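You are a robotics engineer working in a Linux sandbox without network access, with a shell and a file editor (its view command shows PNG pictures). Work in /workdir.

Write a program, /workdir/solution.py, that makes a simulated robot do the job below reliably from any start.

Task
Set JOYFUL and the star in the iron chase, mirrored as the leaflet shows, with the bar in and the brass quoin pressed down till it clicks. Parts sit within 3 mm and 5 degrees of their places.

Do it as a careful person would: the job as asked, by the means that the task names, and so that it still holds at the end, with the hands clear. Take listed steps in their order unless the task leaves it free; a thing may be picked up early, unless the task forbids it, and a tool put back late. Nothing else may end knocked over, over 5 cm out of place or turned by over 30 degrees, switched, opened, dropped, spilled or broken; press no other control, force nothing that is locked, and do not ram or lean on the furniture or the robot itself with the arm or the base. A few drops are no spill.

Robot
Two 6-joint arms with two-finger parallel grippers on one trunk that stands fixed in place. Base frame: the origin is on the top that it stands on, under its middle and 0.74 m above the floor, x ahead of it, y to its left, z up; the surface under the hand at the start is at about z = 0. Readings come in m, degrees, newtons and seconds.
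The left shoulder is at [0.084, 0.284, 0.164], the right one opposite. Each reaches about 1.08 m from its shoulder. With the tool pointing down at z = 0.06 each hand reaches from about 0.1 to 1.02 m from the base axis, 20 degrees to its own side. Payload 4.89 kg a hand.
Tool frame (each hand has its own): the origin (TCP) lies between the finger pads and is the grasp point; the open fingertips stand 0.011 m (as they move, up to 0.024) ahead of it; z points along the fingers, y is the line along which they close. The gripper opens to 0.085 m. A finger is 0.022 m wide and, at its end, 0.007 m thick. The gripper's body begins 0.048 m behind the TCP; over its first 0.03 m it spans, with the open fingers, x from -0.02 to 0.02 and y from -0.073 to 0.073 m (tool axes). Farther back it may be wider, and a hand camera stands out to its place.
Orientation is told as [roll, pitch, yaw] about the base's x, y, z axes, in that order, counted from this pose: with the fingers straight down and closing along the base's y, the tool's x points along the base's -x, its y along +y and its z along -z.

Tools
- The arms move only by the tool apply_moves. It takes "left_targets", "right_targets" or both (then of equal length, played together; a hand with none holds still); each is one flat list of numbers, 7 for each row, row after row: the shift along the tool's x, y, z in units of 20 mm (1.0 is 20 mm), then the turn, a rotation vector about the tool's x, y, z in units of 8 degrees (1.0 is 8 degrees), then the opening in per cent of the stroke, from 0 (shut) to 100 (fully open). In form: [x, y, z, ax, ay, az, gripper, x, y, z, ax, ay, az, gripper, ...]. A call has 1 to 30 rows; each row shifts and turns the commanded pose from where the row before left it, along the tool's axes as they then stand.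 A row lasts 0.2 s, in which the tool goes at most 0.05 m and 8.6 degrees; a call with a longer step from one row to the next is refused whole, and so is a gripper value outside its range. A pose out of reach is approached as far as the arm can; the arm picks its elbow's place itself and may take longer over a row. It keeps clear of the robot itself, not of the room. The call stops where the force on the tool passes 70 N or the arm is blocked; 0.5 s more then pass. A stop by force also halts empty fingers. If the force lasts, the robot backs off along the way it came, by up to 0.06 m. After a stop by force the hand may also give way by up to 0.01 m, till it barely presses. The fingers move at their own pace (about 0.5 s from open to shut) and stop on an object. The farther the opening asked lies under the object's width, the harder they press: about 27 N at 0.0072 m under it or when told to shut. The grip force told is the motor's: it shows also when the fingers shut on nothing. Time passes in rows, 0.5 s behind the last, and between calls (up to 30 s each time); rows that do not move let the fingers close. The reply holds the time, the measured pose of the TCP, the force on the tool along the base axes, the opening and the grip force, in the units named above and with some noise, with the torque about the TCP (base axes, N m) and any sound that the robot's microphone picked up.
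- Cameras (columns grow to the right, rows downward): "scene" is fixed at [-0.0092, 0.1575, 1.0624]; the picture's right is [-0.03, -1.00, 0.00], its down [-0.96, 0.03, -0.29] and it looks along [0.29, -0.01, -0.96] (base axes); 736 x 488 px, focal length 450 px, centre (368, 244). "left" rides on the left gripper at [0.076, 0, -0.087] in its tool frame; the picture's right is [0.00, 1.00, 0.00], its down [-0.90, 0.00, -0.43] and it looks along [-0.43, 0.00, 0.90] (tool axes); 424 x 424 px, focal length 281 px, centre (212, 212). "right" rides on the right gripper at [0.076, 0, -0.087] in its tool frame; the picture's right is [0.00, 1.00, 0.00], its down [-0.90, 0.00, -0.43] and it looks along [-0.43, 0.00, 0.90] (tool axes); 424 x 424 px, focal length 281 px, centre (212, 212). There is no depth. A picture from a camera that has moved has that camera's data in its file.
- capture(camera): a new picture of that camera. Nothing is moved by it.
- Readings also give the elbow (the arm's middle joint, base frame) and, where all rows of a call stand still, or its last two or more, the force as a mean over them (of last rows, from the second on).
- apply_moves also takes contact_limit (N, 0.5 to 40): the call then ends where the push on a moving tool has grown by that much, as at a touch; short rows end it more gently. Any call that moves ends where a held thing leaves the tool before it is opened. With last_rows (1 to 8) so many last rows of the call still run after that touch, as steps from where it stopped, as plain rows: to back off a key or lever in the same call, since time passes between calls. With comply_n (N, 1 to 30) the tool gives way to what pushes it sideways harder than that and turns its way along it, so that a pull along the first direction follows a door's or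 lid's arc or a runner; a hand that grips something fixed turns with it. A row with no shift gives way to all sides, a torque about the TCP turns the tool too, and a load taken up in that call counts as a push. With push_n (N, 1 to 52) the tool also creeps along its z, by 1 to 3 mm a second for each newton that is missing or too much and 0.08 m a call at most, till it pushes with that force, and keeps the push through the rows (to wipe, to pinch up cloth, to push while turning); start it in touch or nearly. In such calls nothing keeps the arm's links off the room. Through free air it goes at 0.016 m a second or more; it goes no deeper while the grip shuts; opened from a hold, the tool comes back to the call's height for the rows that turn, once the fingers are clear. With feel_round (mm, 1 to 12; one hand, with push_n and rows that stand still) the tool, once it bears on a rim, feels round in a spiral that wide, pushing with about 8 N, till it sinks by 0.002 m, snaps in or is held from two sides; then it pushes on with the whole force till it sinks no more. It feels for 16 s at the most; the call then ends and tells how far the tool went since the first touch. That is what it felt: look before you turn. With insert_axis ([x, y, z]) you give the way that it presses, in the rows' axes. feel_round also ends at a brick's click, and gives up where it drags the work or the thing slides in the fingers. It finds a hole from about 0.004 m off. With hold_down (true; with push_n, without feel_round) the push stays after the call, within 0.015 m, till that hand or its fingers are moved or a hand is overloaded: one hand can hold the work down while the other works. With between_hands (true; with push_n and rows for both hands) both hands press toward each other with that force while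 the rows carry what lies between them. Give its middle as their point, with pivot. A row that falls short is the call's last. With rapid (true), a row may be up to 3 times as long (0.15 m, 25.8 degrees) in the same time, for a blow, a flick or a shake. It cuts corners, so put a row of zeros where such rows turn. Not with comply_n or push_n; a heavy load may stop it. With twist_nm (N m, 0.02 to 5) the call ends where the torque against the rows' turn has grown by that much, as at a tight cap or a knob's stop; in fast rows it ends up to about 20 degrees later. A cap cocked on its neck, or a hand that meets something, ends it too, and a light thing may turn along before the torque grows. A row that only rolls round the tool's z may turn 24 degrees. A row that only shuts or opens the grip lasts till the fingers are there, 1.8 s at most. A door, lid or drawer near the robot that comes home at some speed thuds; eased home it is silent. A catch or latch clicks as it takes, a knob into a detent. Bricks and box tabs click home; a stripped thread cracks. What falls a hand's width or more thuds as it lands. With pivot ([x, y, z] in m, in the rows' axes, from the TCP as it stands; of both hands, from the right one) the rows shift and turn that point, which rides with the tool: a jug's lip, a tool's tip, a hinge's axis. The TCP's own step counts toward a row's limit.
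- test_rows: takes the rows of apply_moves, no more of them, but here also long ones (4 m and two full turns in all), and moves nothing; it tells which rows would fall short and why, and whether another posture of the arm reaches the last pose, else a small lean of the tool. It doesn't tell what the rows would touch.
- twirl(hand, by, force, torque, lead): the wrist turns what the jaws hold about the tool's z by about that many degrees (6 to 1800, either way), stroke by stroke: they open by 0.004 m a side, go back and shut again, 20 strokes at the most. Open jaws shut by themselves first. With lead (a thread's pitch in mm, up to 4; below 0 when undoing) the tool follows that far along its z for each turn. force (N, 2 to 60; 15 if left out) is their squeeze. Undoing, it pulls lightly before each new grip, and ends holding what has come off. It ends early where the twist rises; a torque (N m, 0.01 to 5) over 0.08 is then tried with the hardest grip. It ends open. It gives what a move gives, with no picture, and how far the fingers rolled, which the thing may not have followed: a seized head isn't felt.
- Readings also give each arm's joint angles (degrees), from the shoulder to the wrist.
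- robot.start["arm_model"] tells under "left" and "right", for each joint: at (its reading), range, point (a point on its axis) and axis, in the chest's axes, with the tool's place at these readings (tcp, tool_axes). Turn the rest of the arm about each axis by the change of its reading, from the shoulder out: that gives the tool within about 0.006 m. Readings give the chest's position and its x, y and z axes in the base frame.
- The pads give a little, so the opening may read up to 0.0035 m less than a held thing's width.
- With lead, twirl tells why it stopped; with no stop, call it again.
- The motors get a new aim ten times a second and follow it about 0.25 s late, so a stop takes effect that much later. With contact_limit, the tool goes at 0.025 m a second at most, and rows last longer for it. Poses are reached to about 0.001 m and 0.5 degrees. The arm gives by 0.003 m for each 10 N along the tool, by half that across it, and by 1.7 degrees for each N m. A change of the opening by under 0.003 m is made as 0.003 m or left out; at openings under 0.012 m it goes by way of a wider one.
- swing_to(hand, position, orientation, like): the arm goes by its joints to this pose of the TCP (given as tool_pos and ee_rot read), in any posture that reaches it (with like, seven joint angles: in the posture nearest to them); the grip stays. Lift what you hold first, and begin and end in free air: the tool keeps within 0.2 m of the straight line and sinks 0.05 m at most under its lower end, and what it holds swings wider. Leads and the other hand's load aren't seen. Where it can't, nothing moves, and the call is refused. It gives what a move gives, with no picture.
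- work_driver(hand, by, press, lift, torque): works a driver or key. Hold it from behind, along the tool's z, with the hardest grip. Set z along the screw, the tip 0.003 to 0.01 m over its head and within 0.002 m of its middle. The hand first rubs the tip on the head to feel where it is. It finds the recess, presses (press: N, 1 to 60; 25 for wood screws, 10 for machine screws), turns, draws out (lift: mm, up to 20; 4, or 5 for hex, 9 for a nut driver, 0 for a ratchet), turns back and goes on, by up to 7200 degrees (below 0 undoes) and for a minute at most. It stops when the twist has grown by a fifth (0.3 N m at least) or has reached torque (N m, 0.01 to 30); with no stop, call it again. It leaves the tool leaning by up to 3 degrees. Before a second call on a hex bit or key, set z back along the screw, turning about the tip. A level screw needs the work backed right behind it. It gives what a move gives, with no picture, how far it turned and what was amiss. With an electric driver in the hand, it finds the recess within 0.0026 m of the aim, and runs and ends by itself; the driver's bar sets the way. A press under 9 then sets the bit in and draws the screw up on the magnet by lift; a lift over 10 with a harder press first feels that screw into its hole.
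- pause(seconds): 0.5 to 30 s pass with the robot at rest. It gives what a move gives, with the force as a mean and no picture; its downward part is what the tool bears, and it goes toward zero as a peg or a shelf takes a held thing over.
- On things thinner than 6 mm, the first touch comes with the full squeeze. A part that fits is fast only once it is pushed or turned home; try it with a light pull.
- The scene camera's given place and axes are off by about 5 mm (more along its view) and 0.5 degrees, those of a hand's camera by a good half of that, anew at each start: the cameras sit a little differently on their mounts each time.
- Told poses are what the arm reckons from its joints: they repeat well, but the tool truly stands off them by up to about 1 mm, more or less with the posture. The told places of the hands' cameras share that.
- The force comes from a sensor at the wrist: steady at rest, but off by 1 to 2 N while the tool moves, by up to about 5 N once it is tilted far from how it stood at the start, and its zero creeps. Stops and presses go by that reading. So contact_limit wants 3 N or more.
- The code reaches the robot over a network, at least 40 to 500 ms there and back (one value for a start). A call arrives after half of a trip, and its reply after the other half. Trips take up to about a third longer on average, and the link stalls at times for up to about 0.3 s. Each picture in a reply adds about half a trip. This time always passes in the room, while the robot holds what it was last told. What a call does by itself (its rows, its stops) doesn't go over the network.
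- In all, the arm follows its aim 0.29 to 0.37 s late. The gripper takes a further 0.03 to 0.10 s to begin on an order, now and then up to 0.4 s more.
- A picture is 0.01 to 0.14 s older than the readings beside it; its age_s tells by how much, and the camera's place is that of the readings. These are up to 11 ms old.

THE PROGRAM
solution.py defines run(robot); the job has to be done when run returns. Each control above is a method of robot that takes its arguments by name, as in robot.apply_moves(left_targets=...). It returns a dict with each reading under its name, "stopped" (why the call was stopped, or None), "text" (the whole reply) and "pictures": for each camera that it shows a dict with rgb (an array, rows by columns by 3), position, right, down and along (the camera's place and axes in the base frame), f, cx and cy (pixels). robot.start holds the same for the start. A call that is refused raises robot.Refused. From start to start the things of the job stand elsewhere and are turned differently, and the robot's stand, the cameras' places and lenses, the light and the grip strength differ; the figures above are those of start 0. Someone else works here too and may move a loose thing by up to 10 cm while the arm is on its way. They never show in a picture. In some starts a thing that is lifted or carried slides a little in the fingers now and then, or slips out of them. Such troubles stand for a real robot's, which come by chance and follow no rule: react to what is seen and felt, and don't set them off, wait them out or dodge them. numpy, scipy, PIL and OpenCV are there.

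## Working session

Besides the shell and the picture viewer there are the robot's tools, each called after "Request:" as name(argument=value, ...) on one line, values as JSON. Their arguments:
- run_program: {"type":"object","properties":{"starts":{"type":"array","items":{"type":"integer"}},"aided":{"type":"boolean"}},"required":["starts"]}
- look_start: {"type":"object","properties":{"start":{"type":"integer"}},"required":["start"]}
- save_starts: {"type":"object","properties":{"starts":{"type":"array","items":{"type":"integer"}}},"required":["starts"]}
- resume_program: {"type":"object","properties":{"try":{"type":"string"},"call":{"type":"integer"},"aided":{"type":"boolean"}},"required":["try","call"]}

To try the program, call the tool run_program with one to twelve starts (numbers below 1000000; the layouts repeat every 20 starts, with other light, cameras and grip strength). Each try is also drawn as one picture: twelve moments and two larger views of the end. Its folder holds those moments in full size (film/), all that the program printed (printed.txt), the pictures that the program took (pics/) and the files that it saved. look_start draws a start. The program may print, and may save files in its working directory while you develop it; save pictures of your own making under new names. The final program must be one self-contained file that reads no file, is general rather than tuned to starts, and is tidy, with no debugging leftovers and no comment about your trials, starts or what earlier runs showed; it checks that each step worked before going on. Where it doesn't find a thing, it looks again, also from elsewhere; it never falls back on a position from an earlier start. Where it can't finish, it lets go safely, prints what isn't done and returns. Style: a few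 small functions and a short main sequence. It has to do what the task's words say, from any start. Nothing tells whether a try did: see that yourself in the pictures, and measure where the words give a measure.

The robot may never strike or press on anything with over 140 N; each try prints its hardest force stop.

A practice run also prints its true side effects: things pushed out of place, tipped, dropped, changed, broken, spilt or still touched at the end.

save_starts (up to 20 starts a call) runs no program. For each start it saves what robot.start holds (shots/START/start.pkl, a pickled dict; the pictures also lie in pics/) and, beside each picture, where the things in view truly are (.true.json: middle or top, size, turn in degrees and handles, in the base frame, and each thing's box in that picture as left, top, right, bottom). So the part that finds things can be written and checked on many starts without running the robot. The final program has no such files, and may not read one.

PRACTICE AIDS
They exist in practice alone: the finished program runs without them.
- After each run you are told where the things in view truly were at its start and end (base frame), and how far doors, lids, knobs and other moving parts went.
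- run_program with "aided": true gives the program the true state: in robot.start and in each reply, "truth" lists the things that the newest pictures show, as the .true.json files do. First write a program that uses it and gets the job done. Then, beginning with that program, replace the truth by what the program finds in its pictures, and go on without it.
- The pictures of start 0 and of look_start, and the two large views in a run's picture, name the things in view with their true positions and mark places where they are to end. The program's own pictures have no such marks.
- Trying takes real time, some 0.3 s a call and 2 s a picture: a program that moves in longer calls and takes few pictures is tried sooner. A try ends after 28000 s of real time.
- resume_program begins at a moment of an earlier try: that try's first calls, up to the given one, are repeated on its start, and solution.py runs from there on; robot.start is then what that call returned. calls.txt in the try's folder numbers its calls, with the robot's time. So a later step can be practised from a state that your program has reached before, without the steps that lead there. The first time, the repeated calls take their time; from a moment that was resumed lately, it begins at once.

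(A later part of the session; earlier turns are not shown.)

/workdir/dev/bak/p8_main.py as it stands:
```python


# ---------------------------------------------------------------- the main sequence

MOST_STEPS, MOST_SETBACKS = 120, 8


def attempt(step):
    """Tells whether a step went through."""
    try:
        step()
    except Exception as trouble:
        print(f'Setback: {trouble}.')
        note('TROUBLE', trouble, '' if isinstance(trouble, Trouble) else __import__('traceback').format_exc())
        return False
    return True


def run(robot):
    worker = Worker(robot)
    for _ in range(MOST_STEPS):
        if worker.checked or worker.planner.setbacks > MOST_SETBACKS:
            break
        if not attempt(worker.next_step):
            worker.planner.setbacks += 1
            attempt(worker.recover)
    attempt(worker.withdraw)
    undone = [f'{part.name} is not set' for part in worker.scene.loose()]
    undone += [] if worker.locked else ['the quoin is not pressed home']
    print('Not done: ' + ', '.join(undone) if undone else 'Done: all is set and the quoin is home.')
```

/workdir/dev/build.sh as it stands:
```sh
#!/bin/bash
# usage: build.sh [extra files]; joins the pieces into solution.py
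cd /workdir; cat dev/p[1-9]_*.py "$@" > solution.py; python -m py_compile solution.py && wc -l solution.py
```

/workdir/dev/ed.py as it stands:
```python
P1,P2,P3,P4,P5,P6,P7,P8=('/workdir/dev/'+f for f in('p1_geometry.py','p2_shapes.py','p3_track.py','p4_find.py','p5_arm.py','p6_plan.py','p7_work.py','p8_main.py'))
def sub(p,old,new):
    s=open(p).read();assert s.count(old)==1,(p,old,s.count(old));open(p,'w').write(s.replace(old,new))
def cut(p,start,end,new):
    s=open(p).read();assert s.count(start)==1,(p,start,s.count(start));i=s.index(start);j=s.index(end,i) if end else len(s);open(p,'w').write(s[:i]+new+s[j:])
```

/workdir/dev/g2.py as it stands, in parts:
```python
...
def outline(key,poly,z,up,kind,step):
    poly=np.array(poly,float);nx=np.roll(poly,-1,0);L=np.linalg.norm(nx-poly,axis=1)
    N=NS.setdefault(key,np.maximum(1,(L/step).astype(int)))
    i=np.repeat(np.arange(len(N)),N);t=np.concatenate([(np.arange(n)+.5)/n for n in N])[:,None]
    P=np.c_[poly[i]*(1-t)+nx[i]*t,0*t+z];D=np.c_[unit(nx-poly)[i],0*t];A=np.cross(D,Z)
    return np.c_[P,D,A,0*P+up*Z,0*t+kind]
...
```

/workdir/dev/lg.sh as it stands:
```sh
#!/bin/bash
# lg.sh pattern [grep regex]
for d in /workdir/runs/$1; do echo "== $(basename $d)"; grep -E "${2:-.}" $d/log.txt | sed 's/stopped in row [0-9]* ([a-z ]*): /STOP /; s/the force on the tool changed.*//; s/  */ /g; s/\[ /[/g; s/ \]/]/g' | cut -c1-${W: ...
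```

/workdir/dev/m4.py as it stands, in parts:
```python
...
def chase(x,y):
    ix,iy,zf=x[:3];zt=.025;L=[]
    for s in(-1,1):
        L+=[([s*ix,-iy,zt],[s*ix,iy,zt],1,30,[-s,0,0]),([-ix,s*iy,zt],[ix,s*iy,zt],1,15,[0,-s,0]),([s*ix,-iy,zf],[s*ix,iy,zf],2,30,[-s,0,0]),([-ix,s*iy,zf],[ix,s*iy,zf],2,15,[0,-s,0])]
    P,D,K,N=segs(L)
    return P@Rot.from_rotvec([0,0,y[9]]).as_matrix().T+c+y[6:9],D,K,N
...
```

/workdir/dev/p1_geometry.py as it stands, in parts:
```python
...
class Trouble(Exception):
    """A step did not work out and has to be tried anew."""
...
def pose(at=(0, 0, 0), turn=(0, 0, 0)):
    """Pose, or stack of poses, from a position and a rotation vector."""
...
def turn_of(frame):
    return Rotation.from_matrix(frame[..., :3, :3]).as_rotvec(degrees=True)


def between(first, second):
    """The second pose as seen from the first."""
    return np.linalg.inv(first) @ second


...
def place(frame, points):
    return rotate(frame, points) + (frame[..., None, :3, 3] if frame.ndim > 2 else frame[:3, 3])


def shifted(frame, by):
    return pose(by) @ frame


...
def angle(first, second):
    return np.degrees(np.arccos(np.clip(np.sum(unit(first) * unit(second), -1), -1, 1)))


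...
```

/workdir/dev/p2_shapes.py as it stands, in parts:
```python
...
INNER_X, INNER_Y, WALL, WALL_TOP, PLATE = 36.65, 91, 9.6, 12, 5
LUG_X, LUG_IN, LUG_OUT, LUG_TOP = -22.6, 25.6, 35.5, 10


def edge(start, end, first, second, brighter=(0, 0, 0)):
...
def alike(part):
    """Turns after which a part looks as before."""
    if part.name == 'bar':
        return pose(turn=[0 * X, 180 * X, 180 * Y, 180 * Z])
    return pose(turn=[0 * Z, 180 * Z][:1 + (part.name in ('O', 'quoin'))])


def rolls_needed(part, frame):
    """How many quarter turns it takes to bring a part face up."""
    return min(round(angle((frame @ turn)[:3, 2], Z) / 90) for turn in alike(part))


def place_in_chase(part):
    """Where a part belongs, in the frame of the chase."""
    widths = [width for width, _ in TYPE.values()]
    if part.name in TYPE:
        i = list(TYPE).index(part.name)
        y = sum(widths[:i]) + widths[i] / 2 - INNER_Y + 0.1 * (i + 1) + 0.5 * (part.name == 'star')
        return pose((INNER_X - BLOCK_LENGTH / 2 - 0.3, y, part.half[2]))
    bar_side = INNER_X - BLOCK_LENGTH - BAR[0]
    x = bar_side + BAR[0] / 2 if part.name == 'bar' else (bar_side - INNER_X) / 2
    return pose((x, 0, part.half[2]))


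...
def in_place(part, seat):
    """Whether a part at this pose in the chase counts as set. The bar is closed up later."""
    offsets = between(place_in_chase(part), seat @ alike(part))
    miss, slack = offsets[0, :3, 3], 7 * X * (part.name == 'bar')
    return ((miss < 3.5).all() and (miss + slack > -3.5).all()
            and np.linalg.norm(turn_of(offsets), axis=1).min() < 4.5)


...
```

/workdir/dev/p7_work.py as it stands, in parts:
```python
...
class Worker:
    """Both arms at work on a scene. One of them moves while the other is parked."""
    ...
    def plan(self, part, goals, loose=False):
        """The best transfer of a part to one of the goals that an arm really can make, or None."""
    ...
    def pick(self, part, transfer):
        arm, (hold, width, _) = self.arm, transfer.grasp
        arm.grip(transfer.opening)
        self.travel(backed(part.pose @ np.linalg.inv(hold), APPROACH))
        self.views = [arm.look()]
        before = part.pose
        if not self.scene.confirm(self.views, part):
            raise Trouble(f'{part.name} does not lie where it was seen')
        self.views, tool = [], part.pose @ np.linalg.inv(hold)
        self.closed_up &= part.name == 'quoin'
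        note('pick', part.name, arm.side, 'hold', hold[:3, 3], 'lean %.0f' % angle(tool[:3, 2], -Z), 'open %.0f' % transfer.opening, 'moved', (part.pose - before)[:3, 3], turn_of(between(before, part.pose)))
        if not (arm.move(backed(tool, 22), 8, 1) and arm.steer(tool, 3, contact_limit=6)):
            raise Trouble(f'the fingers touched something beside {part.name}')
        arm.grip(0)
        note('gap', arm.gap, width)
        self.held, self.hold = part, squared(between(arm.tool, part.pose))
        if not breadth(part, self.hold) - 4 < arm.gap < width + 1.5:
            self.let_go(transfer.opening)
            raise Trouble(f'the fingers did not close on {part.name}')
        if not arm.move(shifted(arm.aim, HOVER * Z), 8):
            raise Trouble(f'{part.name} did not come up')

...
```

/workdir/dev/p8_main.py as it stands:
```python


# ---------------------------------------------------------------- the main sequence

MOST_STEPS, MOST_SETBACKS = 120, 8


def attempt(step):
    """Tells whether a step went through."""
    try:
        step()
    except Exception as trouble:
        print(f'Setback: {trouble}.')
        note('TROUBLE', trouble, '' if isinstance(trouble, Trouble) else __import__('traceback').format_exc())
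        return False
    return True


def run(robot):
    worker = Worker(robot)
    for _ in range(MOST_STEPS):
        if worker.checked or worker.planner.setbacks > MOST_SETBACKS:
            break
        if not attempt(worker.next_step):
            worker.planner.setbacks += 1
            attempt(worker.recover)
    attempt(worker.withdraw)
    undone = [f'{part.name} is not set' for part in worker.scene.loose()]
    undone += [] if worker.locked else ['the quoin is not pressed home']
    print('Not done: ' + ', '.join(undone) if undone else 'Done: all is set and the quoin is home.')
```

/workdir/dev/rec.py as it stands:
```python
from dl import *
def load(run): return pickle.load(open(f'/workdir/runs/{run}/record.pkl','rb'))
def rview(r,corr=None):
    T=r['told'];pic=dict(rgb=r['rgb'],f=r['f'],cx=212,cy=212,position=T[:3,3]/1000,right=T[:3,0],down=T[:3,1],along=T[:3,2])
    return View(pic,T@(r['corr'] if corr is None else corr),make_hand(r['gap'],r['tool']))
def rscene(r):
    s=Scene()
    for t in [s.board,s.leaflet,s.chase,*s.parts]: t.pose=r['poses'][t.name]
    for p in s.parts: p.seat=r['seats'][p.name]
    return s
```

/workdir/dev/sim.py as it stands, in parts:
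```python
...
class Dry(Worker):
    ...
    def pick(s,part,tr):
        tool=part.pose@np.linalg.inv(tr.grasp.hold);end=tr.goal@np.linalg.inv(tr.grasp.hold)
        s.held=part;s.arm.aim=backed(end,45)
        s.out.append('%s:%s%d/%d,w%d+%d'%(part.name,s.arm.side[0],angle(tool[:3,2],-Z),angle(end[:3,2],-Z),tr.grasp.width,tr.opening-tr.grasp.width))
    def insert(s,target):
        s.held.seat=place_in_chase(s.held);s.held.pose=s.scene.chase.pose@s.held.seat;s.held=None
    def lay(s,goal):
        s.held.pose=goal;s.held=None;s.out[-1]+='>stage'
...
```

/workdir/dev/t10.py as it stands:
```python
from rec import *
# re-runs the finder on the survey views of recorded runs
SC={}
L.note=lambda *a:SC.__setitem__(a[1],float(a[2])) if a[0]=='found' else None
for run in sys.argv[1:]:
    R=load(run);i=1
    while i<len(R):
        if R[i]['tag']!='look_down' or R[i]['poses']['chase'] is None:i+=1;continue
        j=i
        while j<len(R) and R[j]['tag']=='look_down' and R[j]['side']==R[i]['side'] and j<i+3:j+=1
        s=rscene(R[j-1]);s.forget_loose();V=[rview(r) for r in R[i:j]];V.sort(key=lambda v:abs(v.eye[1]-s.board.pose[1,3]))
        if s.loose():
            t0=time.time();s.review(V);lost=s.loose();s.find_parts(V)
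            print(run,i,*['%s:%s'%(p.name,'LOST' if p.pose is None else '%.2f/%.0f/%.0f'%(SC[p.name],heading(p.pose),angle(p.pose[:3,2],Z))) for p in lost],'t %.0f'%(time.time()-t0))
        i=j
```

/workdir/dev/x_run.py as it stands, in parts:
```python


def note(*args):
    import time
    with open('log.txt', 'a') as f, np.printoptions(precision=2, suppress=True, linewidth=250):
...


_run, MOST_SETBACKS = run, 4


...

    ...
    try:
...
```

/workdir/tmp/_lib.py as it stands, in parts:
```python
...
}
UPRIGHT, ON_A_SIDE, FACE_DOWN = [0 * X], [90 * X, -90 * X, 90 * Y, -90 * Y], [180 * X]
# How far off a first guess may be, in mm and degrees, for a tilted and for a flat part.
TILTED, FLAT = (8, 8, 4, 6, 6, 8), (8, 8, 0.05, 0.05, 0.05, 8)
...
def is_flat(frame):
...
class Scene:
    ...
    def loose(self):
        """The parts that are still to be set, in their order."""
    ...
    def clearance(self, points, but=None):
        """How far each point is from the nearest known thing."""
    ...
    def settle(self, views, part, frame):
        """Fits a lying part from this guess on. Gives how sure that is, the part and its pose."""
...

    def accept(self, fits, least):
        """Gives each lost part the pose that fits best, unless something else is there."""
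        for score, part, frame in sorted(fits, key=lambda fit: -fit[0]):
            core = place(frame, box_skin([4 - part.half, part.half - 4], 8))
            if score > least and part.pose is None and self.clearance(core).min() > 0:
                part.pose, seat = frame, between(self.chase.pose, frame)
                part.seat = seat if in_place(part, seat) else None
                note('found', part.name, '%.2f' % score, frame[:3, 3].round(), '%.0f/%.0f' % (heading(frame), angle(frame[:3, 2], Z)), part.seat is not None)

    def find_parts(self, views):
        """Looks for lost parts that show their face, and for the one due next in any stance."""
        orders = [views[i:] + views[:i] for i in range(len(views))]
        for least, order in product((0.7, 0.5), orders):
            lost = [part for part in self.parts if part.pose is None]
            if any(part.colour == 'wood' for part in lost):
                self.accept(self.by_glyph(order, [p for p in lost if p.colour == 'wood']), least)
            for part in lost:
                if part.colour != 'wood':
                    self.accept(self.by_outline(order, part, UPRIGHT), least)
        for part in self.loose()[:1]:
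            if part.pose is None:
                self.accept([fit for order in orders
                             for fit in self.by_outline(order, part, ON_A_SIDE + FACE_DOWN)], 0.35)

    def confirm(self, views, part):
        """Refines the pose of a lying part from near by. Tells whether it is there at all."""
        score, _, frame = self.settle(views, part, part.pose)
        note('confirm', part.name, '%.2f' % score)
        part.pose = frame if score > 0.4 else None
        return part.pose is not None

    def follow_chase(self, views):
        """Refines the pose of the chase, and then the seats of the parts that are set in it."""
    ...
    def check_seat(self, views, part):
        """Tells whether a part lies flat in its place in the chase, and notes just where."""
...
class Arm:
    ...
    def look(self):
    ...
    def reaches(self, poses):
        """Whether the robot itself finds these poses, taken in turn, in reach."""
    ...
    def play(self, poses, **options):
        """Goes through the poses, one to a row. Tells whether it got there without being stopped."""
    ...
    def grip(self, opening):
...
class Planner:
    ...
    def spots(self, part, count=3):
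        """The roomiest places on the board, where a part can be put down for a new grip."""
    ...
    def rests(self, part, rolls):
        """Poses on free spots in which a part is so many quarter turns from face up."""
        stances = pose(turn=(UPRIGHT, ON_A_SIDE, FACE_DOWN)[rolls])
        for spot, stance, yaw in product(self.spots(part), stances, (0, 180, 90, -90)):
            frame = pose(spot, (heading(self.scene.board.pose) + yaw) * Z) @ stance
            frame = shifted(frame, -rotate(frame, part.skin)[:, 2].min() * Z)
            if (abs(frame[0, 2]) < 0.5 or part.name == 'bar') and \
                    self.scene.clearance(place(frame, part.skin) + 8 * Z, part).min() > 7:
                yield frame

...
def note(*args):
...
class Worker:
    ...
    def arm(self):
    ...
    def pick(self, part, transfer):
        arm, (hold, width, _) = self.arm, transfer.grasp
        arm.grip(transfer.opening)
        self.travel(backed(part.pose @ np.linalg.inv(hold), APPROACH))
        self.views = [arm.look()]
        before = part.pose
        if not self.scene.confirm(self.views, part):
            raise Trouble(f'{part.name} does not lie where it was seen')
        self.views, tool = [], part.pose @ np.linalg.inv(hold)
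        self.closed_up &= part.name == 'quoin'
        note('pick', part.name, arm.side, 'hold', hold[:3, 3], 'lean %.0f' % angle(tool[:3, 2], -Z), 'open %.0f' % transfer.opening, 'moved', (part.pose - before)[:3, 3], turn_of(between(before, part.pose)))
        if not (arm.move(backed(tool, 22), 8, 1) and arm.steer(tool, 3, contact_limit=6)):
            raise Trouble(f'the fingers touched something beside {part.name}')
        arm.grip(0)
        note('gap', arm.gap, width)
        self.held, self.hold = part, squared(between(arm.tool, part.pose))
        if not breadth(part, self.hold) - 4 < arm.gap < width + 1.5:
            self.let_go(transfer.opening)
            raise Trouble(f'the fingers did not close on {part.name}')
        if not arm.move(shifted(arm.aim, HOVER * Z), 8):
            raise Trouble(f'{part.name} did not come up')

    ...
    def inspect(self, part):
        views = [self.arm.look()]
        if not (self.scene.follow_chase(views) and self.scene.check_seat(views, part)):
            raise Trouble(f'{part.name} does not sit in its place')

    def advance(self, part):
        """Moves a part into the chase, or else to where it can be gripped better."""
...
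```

View /workdir/tmp/a.png

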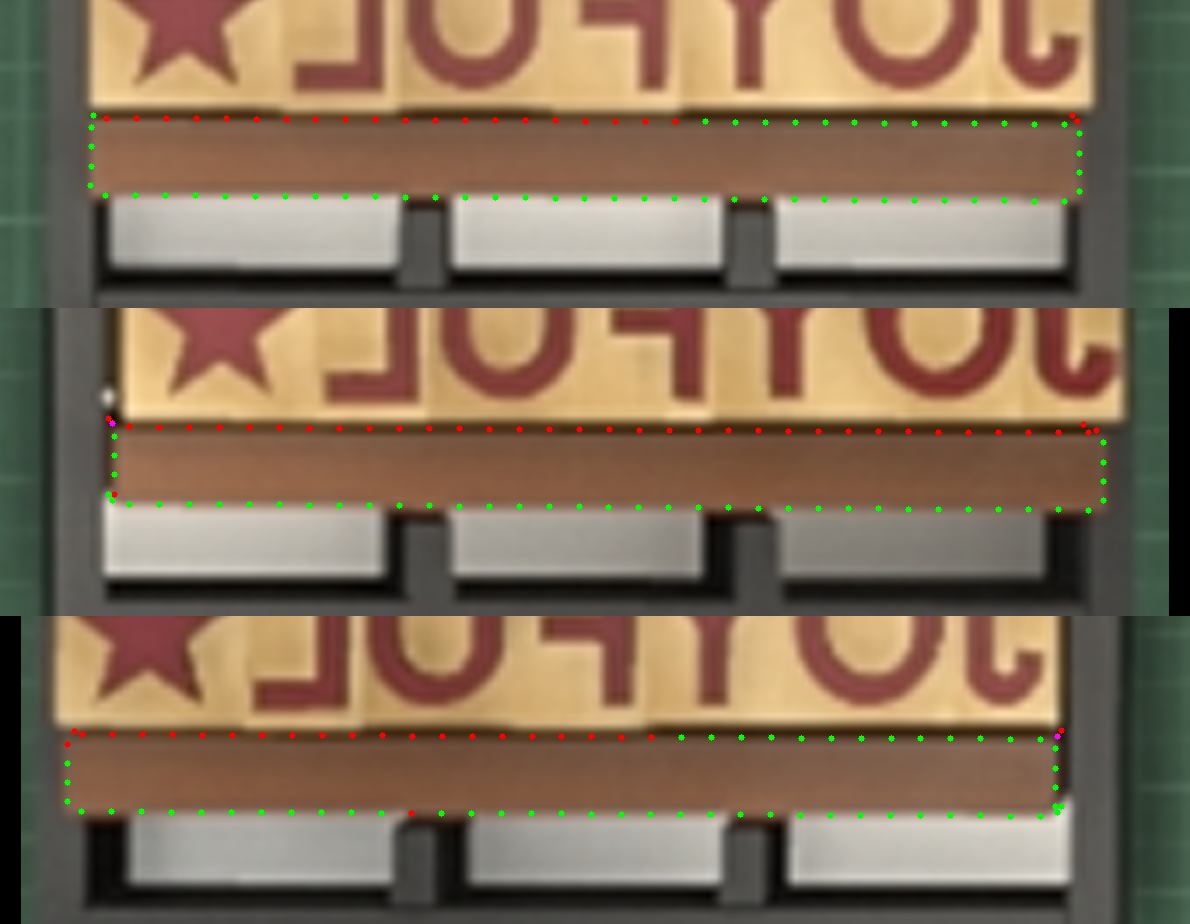

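```bash
cd /workdir/dev; export OMP_NUM_THREADS=1; cat > u5.py <<'E'
from rec import *
L.note=lambda *a:None
for run in ('020_start31','020_start13','020_start12','020_start43'):
  R=load(run)
  for i,r in enumerate(R):
    if r['tag']!='pick':continue
    s=rscene(r);p=s.loose()[0]
    if is_flat(p.pose):continue
    p0=p.pose;f=s.settle([rview(r)],p,p0)
    print(run,i,p.name,p0[:3,3],'%.0f'%angle(p0[:3,2],Z),'-> %.2f'%f[0],f[2][:3,3],'%.0f'%angle(f[2][:3,2],Z))
E
python u5.py
```

```text
020_start31 55 bar [447.25  15.43  12.37] 6 -> 0.80 [446.6   15.76   9.01] 0
020_start13 16 O [ 439.48 -266.39   17.71] 23 -> 0.78 [ 439.7  -266.78   19.29] 22
020_start13 46 bar [254.9  -23.52  27.91] 14 -> 0.93 [254.59 -25.18  22.12] 0
020_start13 50 bar [256.14 -22.88  36.96] 12 -> 0.98 [254.43 -24.62  22.12] 0
020_start13 54 bar [253.24 -24.89  23.47] 12 -> 0.83 [254.42 -13.18  22.12] 0
020_start13 58 bar [254.71 -23.07  27.57] 21 -> 0.08 [254.89 -16.97  34.2 ] 9
020_start12 68 bar [ 251.36 -124.82   23.31] 20 -> 0.92 [ 251.51 -124.37   22.17] 0
020_start43 44 bar [394.53 -59.02  14.71] 20 -> 0.83 [394.55 -59.17  15.41] 20
```

```bash
cd /workdir/dev; export OMP_NUM_THREADS=1; cat > e2.py <<'E'
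from ed import *
sub(P4,'''        orders = [views[i:] + views[:i] for i in range(len(views))]
''','''        orders = [views[i:] + views[:i] for i in range(len(views))]
        for part in self.loose()[:1]:
            if part.name == 'bar':
                self.accept(self.by_place(views, part), 0.45)
''')
sub(P4,'''    def accept(self, fits, least):''','''    def by_place(self, views, bar):
        """Fits for the bar in the chase, where the row beside it outshines its outline."""
        for back in (0, 4, 8):
            fit = self.settle(views, bar, self.chase.pose @ shifted(place_in_chase(bar), -back * X))
            if in_place(bar, between(self.chase.pose, fit[2])):
                yield fit

    def accept(self, fits, least):''')
cut(P4,'''        score, _, frame = self.settle(views, part, part.pose)
        note('confirm\'''','''        return part.pose is not None''','''        self.accept([self.settle(views, part, part.pose)], 0.4)
''')
sub(P7,'''    def pick(self, part, transfer):
        arm,''','''    def pick(self, part, transfer):
        """Lifts a part, unless a look from near by shows that the grip has to be planned anew."""
        arm,''')
sub(P7,'''        self.views, tool = [], part.pose @ np.linalg.inv(hold)
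''','''        if part.seat is not None or differ(before, part.pose, 6, 8):
            return False
        self.views, tool = [], part.pose @ np.linalg.inv(hold)
''')
sub(P7,'''            raise Trouble(f'{part.name} did not come up')
''','''            raise Trouble(f'{part.name} did not come up')
        return True
''')
sub(P7,'''                self.pick(part, transfer)
                return self.insert(target)''','''                return self.pick(part, transfer) and self.insert(target)''')
sub(P7,'''                self.pick(part, transfer)
                return self.lay(transfer.goal)''','''                return self.pick(part, transfer) and self.lay(transfer.goal)''')
sub(P1,'''def rotate(frame, vectors):''','''def differ(first, second, mm, degrees):
    change = between(first, second)
    return np.linalg.norm(change[:3, 3]) > mm or np.linalg.norm(turn_of(change)) > degrees


def rotate(frame, vectors):''')
sub(P5,'''            miss = between(self.aim, self.tool)
            if (self.reply['stopped'] or np.linalg.norm(miss[:3, 3]) > 5
                    or np.linalg.norm(turn_of(miss)) > 3):
                note('SHORT', miss[:3, 3],''','''            if self.reply['stopped'] or differ(self.aim, self.tool, 5, 3):
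                note('SHORT', between(self.aim, self.tool)[:3, 3],''')
sub(P7,'''        views = [self.arm.look()]
        if not (self.scene.follow_chase(views) and self.scene.check_seat(views, part)):
            raise Trouble(f'{part.name} does not sit in its place')
''','''        views = [self.arm.look()]
        if not (self.scene.follow_chase(views) and self.scene.check_seat(views, part)):
            self.views = views
            raise Trouble(f'{part.name} does not sit in its place')
''')
E
python e2.py; python t10.py 020_start13 020_start12 020_start31 2>&1 | cut -c1-200; cat sim.py | head -60
```

```text
020_start13 9 J:0.77/-145/0 O:0.80/115/23 Y:0.86/-53/0 F:0.85/115/0 U:0.78/6/0 L:0.81/-121/0 star:0.84/-138/0 bar:0.96/0/0 quoin:0.81/3/0 t 2
020_start13 43 bar:0.60/-0/0 quoin:0.92/3/0 t 2
020_start13 47 bar:0.50/-0/0 quoin:0.92/3/0 t 1
020_start13 51 bar:0.53/0/0 quoin:0.81/3/0 t 1
020_start13 55 bar:0.53/-0/0 quoin:0.88/3/0 t 1
020_start12 9 J:0.92/12/0 O:0.86/-35/0 Y:0.90/170/0 F:0.84/76/0 U:0.77/20/0 L:0.86/-106/0 star:0.86/-102/0 bar:0.79/16/0 quoin:0.94/82/0 t 3
020_start12 54 bar:0.83/-0/0 quoin:0.76/1/0 t 1
020_start12 65 bar:0.79/-0/0 quoin:0.93/0/0 t 2
020_start12 69 bar:0.90/-0/0 quoin:0.68/0/0 t 3
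020_start31 9 J:0.87/73/0 O:0.92/105/0 Y:0.88/170/0 F:LOST U:0.84/68/0 L:0.86/-93/0 star:0.87/25/0 bar:0.54/178/2 quoin:0.64/0/0 t 6
020_start31 24 F:0.61/-87/90 U:0.83/68/0 L:0.93/-93/0 star:0.92/25/0 bar:0.80/178/1 quoin:0.77/0/0 t 13
020_start31 28 F:0.53/92/90 U:0.86/69/0 L:0.96/-93/0 star:0.84/25/0 bar:0.87/-2/0 quoin:0.94/-0/0 t 13
020_start31 34 F:0.63/-180/90 U:0.85/68/0 L:0.86/-93/0 star:0.88/25/0 bar:0.53/179/0 quoin:0.68/-0/0 t 16
020_start31 56 bar:0.81/177/0 quoin:0.89/0/0 t 2
from rec import *
BRD={1:(265,-125),2:(315,-25),4:(315,-175)}
class FakeRobot:
    Refused=RuntimeError
    def __init__(s,n): s.start=pickle.load(open(f'/workdir/shots/{n%20}/start.pkl','rb'))
    def test_rows(s,**k): return {'text':''}
def tscene(n):
    T=truth(n);S=Scene();b=np.array(T['board']['centre'][:2])*1e3 if 'board' in T else np.array(BRD[n%20],float)
    S.board.pose=pose((*b,8));S.chase.pose=pose((b[0]-50,b[1],13));S.bare_mat=place(S.board.pose,box_skin([(-120,-260,0),(120,260,0)],4))
    L=T['leaflet'];S.leaflet.pose=pose((*np.array(L['centre'][:2])*1e3,0),(L['yaw']+90)*Z)@pose((-95,0,0),26*Y)
    for p in S.parts:
        t=T.get(p.name)
        if not t or t['tilt']==90:continue
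        c=np.array(t['centre'])*1e3-(0,0,0.85*(p.name in TYPE));f=pose(c,(t['yaw']+90)*Z)
        if t['tilt']:
            d=c[:2]-b;o=np.abs(d)-(120,260);out=np.sign(d)*(o>o.max()-1e-6)
            f=nudged(f,np.r_[0,0,0,np.cross(Z,[*out,0])*t['tilt']],np.eye(3))
        else:f[2,3]=p.half[2]+t['foot_top_z'][0]*1e3
        p.pose=f
    if n%20 in(10,11):
        C=pickle.load(open('/workdir/tmp/C.pkl','rb'));s=n%20+20;cache=f'/workdir/tmp/side{s}.pkl'
        p=S.parts[0 if s==30 else 3]
        try:p.pose=pickle.load(open(cache,'rb'))
        except IOError:
            sv=[o for o in pickle.load(open(f'/workdir/runs/009_start{s}/views.pkl','rb')) if o['tag']=='survey']
            S.find_parts([mkview(o,C[s,o['side']]) for o in sv],[p]);pickle.dump(p.pose,open(cache,'wb'))
    return S
class Dry(Worker):
    def __init__(s,n,S=None):
        super().__init__(FakeRobot(n));s.scene=S or tscene(n);s.planner=Planner(s.scene);s.out=[]
        for a in s.arms:a.aim=a.tool=a.parking;a.measured=True
    def use(s,arm):
        if arm is not s.arm:s.arm.aim=s.arm.parking;s.arms.reverse()
    def pick(s,part,tr):
        tool=part.pose@np.linalg.inv(tr.grasp.hold);end=tr.goal@np.linalg.inv(tr.grasp.hold)
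        s.held=part;s.arm.aim=backed(end,45)
        s.out.append('%s:%s%d/%d,w%d+%d'%(part.name,s.arm.side[0],angle(tool[:3,2],-Z),angle(end[:3,2],-Z),tr.grasp.width,tr.opening-tr.grasp.width))
    def insert(s,target):
        s.held.seat=place_in_chase(s.held);s.held.pose=s.scene.chase.pose@s.held.seat;s.held=None
    def lay(s,goal):
        s.held.pose=goal;s.held=None;s.out[-1]+='>stage'
if __name__=='__main__':
  for n in map(int,sys.argv[1:]) if len(sys.argv)>1 else range(19):
    w=Dry(n);t0=time.time()
    for p in w.scene.parts:
        if p.pose is None:p.seat=place_in_chase(p);p.pose=w.scene.chase.pose@p.seat;continue
        for _ in range(4):
            if p.seat is None:
                try:w.advance(p)
                except Trouble as e:w.out.append(p.name+':FAIL');break
        if p.seat is None:p.seat=place_in_chase(p);p.pose=w.scene.chase.pose@p.seat
    print(n,*w.out,'t%.0f'%(time.time()-t0),flush=True)
```

```bash
cd /workdir/dev; export OMP_NUM_THREADS=1; python - <<'E'
from ed import *
sub(P4,"self.accept(self.by_place(views, part), 0.45)","self.accept(self.by_place(views, part), 0.4)")
sub('/workdir/dev/sim.py',"tr.opening-tr.grasp.width))\n","tr.opening-tr.grasp.width));return True\n")
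E
bash build.sh dev/x_run.py
```

```text
1602 solution.py
```

Request:
run_program(starts=[13,17,19,32,37,33])

```text
start 13: the program ran to its end; ended at 479 s after 338 calls; force stops 0; side effects: none; picture: runs/021_start13/film.png
truly, at the start (base frame, m): letter j block middle [0.314, 0.154, 0.02], turned 125.0 degrees; letter o block middle [0.44, -0.266, 0.019], turned -151.0 degrees; letter y block middle [0.231, 0.128, 0.02], turned -143.0 degrees; letter f block middle [0.362, -0.113, 0.02], turned 25.0 degrees; letter u block middle [0.223, 0.181, 0.02], turned -84.0 degrees; letter l block middle [0.418, -0.171, 0.02], turned 149.0 degrees; star block middle [0.409, 0.112, 0.02], turned 132.0 degrees; spacing bar middle [0.403, -0.025, 0.017], turned -90.0 degrees; brass quoin middle [0.341, 0.013, 0.019], turned -85.0 degrees; greeting in type leaflet middle [0.587, -0.001, 0.133], turned -97.0 degrees; envelope pack middle [0.62, 0.465, 0.01], turned -83.0 degrees; letterpress board middle [0.315, -0.025, 0.004], turned -90.0 degrees; iron chase middle [0.265, -0.025, 0.017], turned -90.0 degrees; jute twine middle [0.63, -0.455, 0.037], turned 90.0 degrees
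truly, at the end (base frame, m): letter j block middle [0.284, -0.107, 0.025], turned -90.0 degrees; letter o block middle [0.284, -0.082, 0.025], turned 90.0 degrees; letter y block middle [0.284, -0.054, 0.025], turned -90.0 degrees; letter f block middle [0.284, -0.03, 0.025], turned -90.0 degrees; letter u block middle [0.284, -0.005, 0.025], turned -90.0 degrees; letter l block middle [0.284, 0.02, 0.025], turned -90.0 degrees; star block middle [0.284, 0.047, 0.025], turned -90.0 degrees; spacing bar middle [0.259, -0.025, 0.022], turned -90.0 degrees; brass quoin middle [0.24, -0.025, 0.024], turned -90.0 degrees
Done: all is set and the quoin is home.

start 17: the program ran to its end; ended at 485 s after 351 calls; force stops 0; side effects: none; picture: runs/021_start17/film.png
truly, at the start (base frame, m): letter j block middle [0.365, -0.027, 0.02], turned 168.0 degrees; letter o block middle [0.408, -0.334, 0.02], turned -163.0 degrees; letter y block middle [0.245, 0.07, 0.02], turned 80.0 degrees; letter f block middle [0.362, -0.097, 0.02], turned -91.0 degrees; letter u block middle [0.315, 0.175, 0.02], turned -44.0 degrees; letter l block middle [0.422, -0.27, 0.02], turned -34.0 degrees; star block middle [0.359, 0.037, 0.02], turned 94.0 degrees; spacing bar middle [0.403, -0.075, 0.017], turned -90.0 degrees; brass quoin middle [0.312, 0.1, 0.019], turned 90.0 degrees; greeting in type leaflet middle [0.569, 0.032, 0.133], turned -91.0 degrees; envelope pack middle [0.62, 0.415, 0.01], turned -83.0 degrees; letterpress board middle [0.315, -0.075, 0.004], turned -90.0 degrees; iron chase middle [0.265, -0.075, 0.017], turned -90.0 degrees
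truly, at the end (base frame, m): letter y block middle [0.284, -0.104, 0.025], turned -90.0 degrees; letter f block middle [0.284, -0.08, 0.025], turned -90.0 degrees; star block middle [0.284, -0.003, 0.025], turned -90.0 degrees; spacing bar middle [0.259, -0.075, 0.022], turned -90.0 degrees; brass quoin middle [0.24, -0.075, 0.024], turned 90.0 degrees; greeting in type leaflet middle [0.569, 0.032, 0.133], turned -91.0 degrees
Done: all is set and the quoin is home.

start 19: the simulator could not run this start; take another

start 32: the program ran to its end; ended at 541 s after 395 calls; force stops 0; side effects: none; picture: runs/021_start32/film.png
truly, at the start (base frame, m): letter j block middle [0.404, 0.082, 0.02], turned -78.0 degrees; letter o block middle [0.21, -0.359, 0.02], turned -125.0 degrees; letter y block middle [0.209, 0.058, 0.02], turned 80.0 degrees; letter f block middle [0.434, -0.315, 0.02], turned -14.0 degrees; letter u block middle [0.208, 0.115, 0.02], turned -69.0 degrees; letter l block middle [0.351, -0.269, 0.02], turned 164.0 degrees; star block middle [0.352, -0.066, 0.02], turned 168.0 degrees; spacing bar middle [0.418, -0.168, 0.017], turned -74.0 degrees; brass quoin middle [0.409, 0.016, 0.019], turned 172.0 degrees; greeting in type leaflet middle [0.603, -0.053, 0.133], turned -93.0 degrees; envelope pack middle [0.62, 0.365, 0.01], turned -83.0 degrees; letterpress board middle [0.315, -0.125, 0.004], turned -90.0 degrees; iron chase middle [0.265, -0.125, 0.017], turned -90.0 degrees
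truly, at the end (base frame, m): letter j block middle [0.283, -0.207, 0.025], turned -90.0 degrees; letter o block middle [0.283, -0.183, 0.025], turned -90.0 degrees; letter y block middle [0.283, -0.155, 0.025], turned -90.0 degrees; letter f block middle [0.283, -0.131, 0.025], turned -90.0 degrees; letter u block middle [0.283, -0.105, 0.025], turned -90.0 degrees; letter l block middle [0.283, -0.081, 0.025], turned -90.0 degrees; star block middle [0.283, -0.054, 0.025], turned -90.0 degrees; spacing bar middle [0.258, -0.125, 0.022], turned -90.0 degrees; brass quoin middle [0.24, -0.126, 0.024], turned 90.0 degrees; greeting in type leaflet middle [0.603, -0.053, 0.133], turned -93.0 degrees; envelope pack middle [0.62, 0.365, 0.01], turned -83.0 degrees
Setback: the right arm was stopped on its way.
Setback: the right arm was stopped on its way.
Done: all is set and the quoin is home.

start 37: the program ran to its end; ended at 473 s after 342 calls; force stops 0; side effects: none; picture: runs/021_start37/film.png
truly, at the start (base frame, m): letter j block middle [0.365, -0.027, 0.02], turned 168.0 degrees; letter o block middle [0.408, -0.334, 0.02], turned -163.0 degrees; letter y block middle [0.245, 0.07, 0.02], turned 80.0 degrees; letter f block middle [0.362, -0.097, 0.02], turned -91.0 degrees; letter u block middle [0.315, 0.175, 0.02], turned -44.0 degrees; letter l block middle [0.422, -0.27, 0.02], turned -34.0 degrees; star block middle [0.359, 0.037, 0.02], turned 94.0 degrees; spacing bar middle [0.403, -0.075, 0.017], turned -90.0 degrees; brass quoin middle [0.312, 0.1, 0.019], turned 90.0 degrees; envelope pack middle [0.62, 0.415, 0.01], turned -83.0 degrees; greeting in type leaflet middle [0.569, 0.032, 0.133], turned -91.0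 degrees; letterpress board middle [0.315, -0.075, 0.004], turned -90.0 degrees; iron chase middle [0.265, -0.075, 0.017], turned -90.0 degrees; jute twine middle [0.63, -0.505, 0.037], turned 90.0 degrees
truly, at the end (base frame, m): letter j block middle [0.284, -0.157, 0.025], turned -90.0 degrees; letter o block middle [0.284, -0.132, 0.025], turned -90.0 degrees; letter y block middle [0.284, -0.104, 0.025], turned -90.0 degrees; letter f block middle [0.284, -0.08, 0.025], turned -90.0 degrees; letter u block middle [0.284, -0.055, 0.025], turned -90.0 degrees; letter l block middle [0.284, -0.03, 0.025], turned -90.0 degrees; star block middle [0.284, -0.003, 0.025], turned -90.0 degrees; spacing bar middle [0.259, -0.075, 0.022], turned -90.0 degrees; brass quoin middle [0.24, -0.075, 0.024], turned 90.0 degrees; greeting in type leaflet middle [0.569, 0.032, 0.133], turned -91.0 degrees
Done: all is set and the quoin is home.

start 33: the program ran to its end; ended at 504 s after 339 calls; force stops 0; side effects: none; picture: runs/021_start33/film.png
truly, at the start (base frame, m): letter j block middle [0.314, 0.154, 0.02], turned 125.0 degrees; letter o block middle [0.44, -0.266, 0.019], turned -151.0 degrees; letter y block middle [0.231, 0.128, 0.02], turned -143.0 degrees; letter f block middle [0.362, -0.113, 0.02], turned 25.0 degrees; letter u block middle [0.223, 0.181, 0.02], turned -84.0 degrees; letter l block middle [0.418, -0.171, 0.02], turned 149.0 degrees; star block middle [0.409, 0.112, 0.02], turned 132.0 degrees; spacing bar middle [0.403, -0.025, 0.017], turned -90.0 degrees; brass quoin middle [0.341, 0.013, 0.019], turned -85.0 degrees; greeting in type leaflet middle [0.587, -0.001, 0.133], turned -97.0 degrees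; envelope pack middle [0.62, 0.465, 0.01], turned -83.0 degrees; letterpress board middle [0.315, -0.025, 0.004], turned -90.0 degrees; iron chase middle [0.265, -0.025, 0.017], turned -90.0 degrees
truly, at the end (base frame, m): letter j block middle [0.284, -0.107, 0.025], turned -90.0 degrees; letter o block middle [0.284, -0.082, 0.025], turned -90.0 degrees; letter y block middle [0.284, -0.054, 0.025], turned -90.0 degrees; letter f block middle [0.284, -0.03, 0.025], turned -90.0 degrees; letter u block middle [0.284, -0.005, 0.025], turned -90.0 degrees; letter l block middle [0.284, 0.02, 0.025], turned -90.0 degrees; star block middle [0.284, 0.047, 0.025], turned -90.0 degrees; spacing bar middle [0.259, -0.025, 0.022], turned -90.0 degrees; brass quoin middle [0.24, -0.025, 0.024], turned -90.0 degrees
Done: all is set and the quoin is home.
```

```bash
cd /workdir; W=170 dev/lg.sh 021_start32 "TROUBLE|SHORT|found|pick |no way|rejected|squeeze|press"; cat start0/pics/000_scene.json | head -c 1500; ls start0/pics shots/0/pics
```

```text
== 021_start32
 61 found J 0.93 [404. 82. 19.] 12/0 False
 61 found Y 0.90 [209. 58. 19.] 170/0 False
 61 found F 0.90 [434. -315. 19.] 76/0 False
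 61 found L 0.89 [351. -269. 19.] -106/0 False
 61 found star 0.89 [352. -66. 19.] -102/0 False
 61 found O 0.83 [209. -359. 19.] 145/0 False
 61 found U 0.78 [208. 115. 19.] 20/0 False
 62 found bar 0.81 [418. -168. 18.] 16/0 False
 62 found quoin 0.94 [409. 16. 19.] 82/0 False
 71 found J 0.94 [404. 82. 19.] 12/0 False
 71 pick J right hold [-0. 0. 26.65] lean 0 open 50 moved [-0.2 0.69 0.] [-0. 0. 0.35]
 115 found O 0.69 [210. -358. 19.] 145/0 False
 115 pick O right hold [2.5 0. 30.31] lean 30 open 50 moved [0.58 0.86 0.01] [0.01 -0. -0.01]
 125 SHORT [-114.66 -49.03 70.73] [-0.2 0. -1.] STOP the held thing left the tool; the commanded pose is now the measured one
 125 TROUBLE the right arm was stopped on its way 
 142 found L 0.94 [351. -269. 19.] -105/0 False
 142 found star 0.92 [352. -66. 19.] -102/0 False
 142 found Y 0.91 [209. 58. 19.] 170/0 False
 142 found O 0.86 [224. -338. 19.] 170/0 False
 142 found F 0.81 [434. -315. 20.] 76/1 False
 142 found U 0.79 [208. 115. 19.] 21/0 False
 143 found bar 0.82 [418. -168. 18.] 16/0 False
 143 found quoin 0.92 [409. 16. 19.] 82/0 False
 152 found O 0.78 [225. -336. 19.] 170/0 False
 152 pick O right hold [2.5 0. 30.31] lean 30 open 50 moved [0.23 1.65 0.01] [0.01 -0. -0.05]
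 199 found Y 0.92 [209. 57. 19.] 169/0 False
 199 pick Y right hold [-2.5 0. 26.65] lean 0 open 50 moved [-0.21 -0.48 0.01] [-0. -0. -0.19]
 258 found F 0.83 [433. -315. 20.] 76/1 False
 258 pick F right hold [-2.5 0. 26.65] lean 1 open 50 moved [-0.9 0.17 -0.01] [0. 0.01 -0.28]
 299 found U 0.72 [208. 114. 19.] 21/0 False
 299 pick U right hold [-0. 0. 26.65] lean 0 open 50 moved [0.22 -0.42 0.] [-0. 0. -0.05]
 307 SHORT [-72.55 24.96 1.55] [1. -0.1 -0.9] STOP the held thing left the tool; the commanded pose is now the measured one
 307 TROUBLE the right arm was stopped on its way 
 320 found star 0.94 [352. -67. 19.] -102/0 False
 320 found U 0.91 [246. 5. 19.] 13/0 False
 320 found L 0.83 [351. -270. 19.] -105/0 False
 321 found bar 0.94 [418. -169. 17.] 16/0 False
 322 found quoin 0.79 [409. 15. 19.] 82/0 False
 329 found U 0.94 [246. 6. 19.] 12/0 False
 329 pick U right hold [-0. 0. 26.65] lean 0 open 50 moved [-0.15 0.4 0.01] [-0. -0. -0.11]
 358 SHORT [0.15 -0.88 -0.9] [0.5 0. 0.6] STOP 
 369 found L 0.92 [350. -269. 19.] -106/0 False
 369 pick L right hold [2.5 0. 26.65] lean 0 open 50 moved [-0.52 0.58 0.01] [0.01 -0. -0.3]
 413 found star 0.93 [351. -67. 19.] -102/0 False
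 413 pick star right hold [-0. 0. 26.65] lean 0 open 50 moved [-0.46 0.03 0.01] [0.01 0. 0.02]
 452 found bar 0.86 [417. -168. 18.] 16/0 False
 452 pick bar right hold [-0. 0. 26.4] lean 0 open 28 moved [-0.43 0.98 0.01] [-0.01 -0. -0.06]
 499 squeeze 59.6 [0.6 -0.2 -0.1] 12.0
 510 found quoin 0.75 [409. 16. 19.] 82/0 False
 510 pick quoin right hold [-2.5 0. 24.5] lean 0 open 64 moved [0.01 0.47 0.01] [0. -0. 0.04]
 538 SHORT [0.32 -0.41 -2.42] [0.4 0.2 0.] STOP 
 549 SHORT [-0.01 -0.19 5.62] [-3.8 -4.4 21.1] ['heard: snap']
 549 press 20 33.9 [-3.8 -4.4 21.1] True None
 551 SHORT [0.3 -0.27 6.9] [0.6 0. -0.9] []
{"position": [-0.0092, 0.1575, 1.0624], "right": [-0.0311, -0.9995, 0.0], "down": [-0.9576, 0.0298, -0.2864], "along": [0.2863, -0.0089, -0.9581], "f": 450.1, "cx": 368.0, "cy": 244.0, "age_s": 0.035}shots/0/pics:
000_left.json
000_left.png
000_left.true.json
000_right.json
000_right.png
000_right.true.json
000_scene.json
000_scene.png
000_scene.true.json

start0/pics:
000_left.json
000_left.png
000_right.json
000_right.png
000_scene.json
000_scene.png
```

```bash
cd /workdir/dev; export OMP_NUM_THREADS=1
cat > e3.py <<'E'
from ed import *
cut(P2,'def rolls_needed(part, frame):','def place_in_chase','''def stances(part):
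    """The ways in which a part may rest, by the number of rolls that bring it face up.

    The bar is too long to be gripped by its ends, so its way from a side leads over an end.
    """
    return ([0 * X], [90 * X], [90 * Y]) if part.name == 'bar' else (UPRIGHT, ON_A_SIDE, FACE_DOWN)


def rolls_needed(part, frame):
    ups = (frame @ alike(part))[:, 2, :3]
    return int(np.argmax([(pose(turn=turns)[:, 2, :3] @ ups.T).max() for turns in stances(part)]))


''')
sub(P4,"UPRIGHT, ON_A_SIDE, FACE_DOWN = [0 * X], [90 * X, -90 * X, 90 * Y, -90 * Y], [180 * X]\n","")
sub(P2,"LUG_X, LUG_IN, LUG_OUT, LUG_TOP = -22.6, 25.6, 35.5, 10\n","LUG_X, LUG_IN, LUG_OUT, LUG_TOP = -22.6, 25.6, 35.5, 10\nUPRIGHT, ON_A_SIDE, FACE_DOWN = [0 * X], [90 * X, -90 * X, 90 * Y, -90 * Y], [180 * X]\n")
cut(P6,'        """Poses on free spots in which','            frame = pose(spot, (heading','''        """Poses on free spots in which a part is so many rolls from face up."""
        turns = pose(turn=stances(part)[rolls])
        for spot, stance, yaw in product(self.spots(part), turns, (0, 180, 90, -90)):
''')
E
python e3.py; cat > u6.py <<'E'
from sim import *
rng=np.random.default_rng(int(sys.argv[1]))
for n in range(0,19):
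    w=Dry(n);S=w.scene;t0=time.time();bar=S.parts[-2]
    for p in S.parts[:-2]:p.seat=place_in_chase(p);p.pose=S.chase.pose@p.seat
    while True:
        f=pose(S.board.pose[:3,3]+(rng.uniform(-60,100),rng.uniform(-150,150),7.5),rng.uniform(-40,40)*Z)@pose(turn=90*Y)
        if S.clearance(place(f,bar.skin)+2*Z,bar).min()>1:break
    bar.pose=f
    for _ in range(5):
        if bar.seat is None:
            try:w.advance(bar);w.out.append('r%d'%rolls_needed(bar,bar.pose))
            except Trouble as e:w.out.append('FAIL');break
    print(n,(f-S.chase.pose)[:2,3].round(),*w.out,'t%.0f'%(time.time()-t0),flush=True)
E
python u6.py 1
```

```text
0 [142. -56.] bar:r0/0,w18+14>stage r2 bar:r30/60,w18+14>stage r1 bar:r45/45,w14+14>stage r0 bar:r0/18,w14+14 r0 t8
1 [122. -27.] bar:r30/60,w18+14>stage r1 bar:r45/45,w14+14>stage r0 bar:r0/18,w14+14 r0 t2
2 [144.  67.] bar:r30/60,w18+14>stage r1 bar:r45/45,w14+14>stage r0 bar:r0/18,w14+14 r0 t2
3 [  73. -115.] bar:r30/60,w18+14>stage r1 bar:r30/60,w14+14>stage r0 bar:r0/18,w14+14 r0 t2
4 [116. -93.] bar:r30/60,w18+14>stage r1 bar:r45/45,w14+14>stage r0 bar:r0/18,w14+14 r0 t2
5 [128. 113.] bar:r30/60,w18+14>stage r1 bar:r45/45,w14+14>stage r0 bar:r0/18,w14+14 r0 t3
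6 [ 144. -105.] bar:r30/60,w18+14>stage r1 bar:r30/60,w14+14>stage r0 bar:r15/23,w14+14 r0 t3
7 [133. -23.] bar:r30/60,w18+14>stage r1 bar:r30/60,w14+14>stage r0 bar:r0/18,w14+14 r0 t2
8 [122. 116.] bar:r30/60,w18+14>stage r1 bar:r30/60,w14+14>stage r0 bar:r0/18,w14+14 r0 t2
9 [ 123. -131.] bar:r30/60,w18+14>stage r1 bar:r30/60,w14+14>stage r0 bar:r0/18,w14+14 r0 t2
10 [101. -96.] bar:r30/60,w18+14>stage r1 bar:r30/60,w14+14>stage r0 bar:r0/18,w14+14 r0 t2
11 [129.  40.] bar:r30/60,w18+14>stage r1 bar:r30/60,w14+14>stage r0 bar:r0/18,w14+14 r0 t2
12 [149. -77.] bar:r30/60,w18+14>stage r1 bar:r60/30,w14+14>stage r0 bar:r0/18,w14+14 r0 t2
13 [ 102. -111.] bar:r30/60,w18+14>stage r1 bar:r45/45,w14+14>stage r0 bar:r0/18,w14+14 r0 t2
14 [145.  82.] bar:r30/60,w18+14>stage r1 bar:r30/60,w14+14>stage r0 bar:r0/18,w14+14 r0 t2
15 [111.  29.] bar:r30/60,w18+14>stage r1 bar:r30/60,w14+14>stage r0 bar:r0/18,w14+14 r0 t2
16 [144. -30.] bar:r30/60,w18+14>stage r1 bar:r45/45,w14+14>stage r0 bar:r0/18,w14+14 r0 t2
17 [ 126. -113.] bar:r30/60,w18+14>stage r1 bar:r30/60,w14+14>stage r0 bar:r0/18,w14+14 r0 t2
18 [125. -33.] bar:r30/60,w18+14>stage r1 bar:r30/60,w14+14>stage r0 bar:l15/23,w14+14 r0 t6
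```

```bash
cd /workdir/dev; export OMP_NUM_THREADS=1; cat > x_gremlin.py <<'E'


DROP, TURN_BAR = 0.0, 1.0
MOST_SETBACKS = 6
_run2 = run


def run(robot):
    rng = np.random.default_rng(int(robot.start['pictures']['scene']['rgb'].sum()))
    travel, advance, state = Worker.try_travel, Worker.advance, dict(turn=rng.random() < TURN_BAR, drops=0, safe=False)

    def try_travel(self, goal):
        if self.held and not state['safe'] and state['drops'] < 4 and rng.random() < DROP * (2 if self.held.name in ('bar', 'quoin') else 1):
            arm = self.arm
            way = self.planner.way(arm, arm.aim, goal, arm.gap, self.held, self.hold)
            if way and arm.reaches(way):
                state['drops'] += 1
                way += [goal] * 3
                k = max(1, int(rng.random() ** 0.5 * (len(way) - 2)))
                arm.play(way[:k]); arm.opening = arm.gap + 12; arm.play(way[k:k + 2]); arm.grip(0)
                note('GREMLIN dropped', self.held.name, (arm.tool @ self.hold)[:3, 3], 'chase', self.scene.chase.pose[:3, 3])
                raise Trouble('gremlin')
        return travel(self, goal)

    def adv(self, part):
        if part.name == 'bar' and state['turn'] and rolls_needed(part, part.pose) == 0:
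            state['turn'], state['safe'] = False, True
            try:
                for r in (1, 2):
                    tr = self.plan(part, list(self.planner.rests(part, r)))
                    if not (tr and self.pick(part, tr)): break
                    self.lay(tr.goal)
                    note('GREMLIN rolled bar', r)
            finally:
                state['safe'] = False
            raise Trouble('gremlin')
        return advance(self, part)
    Worker.try_travel, Worker.advance = try_travel, adv
    _run2(robot)
E
sed -i "s/note('pick', part.name/note('pick', part.name, 'rolls', rolls_needed(part, part.pose)/" p7_work.py; bash build.sh dev/x_run.py dev/x_gremlin.py
```

```text
1649 solution.py
```

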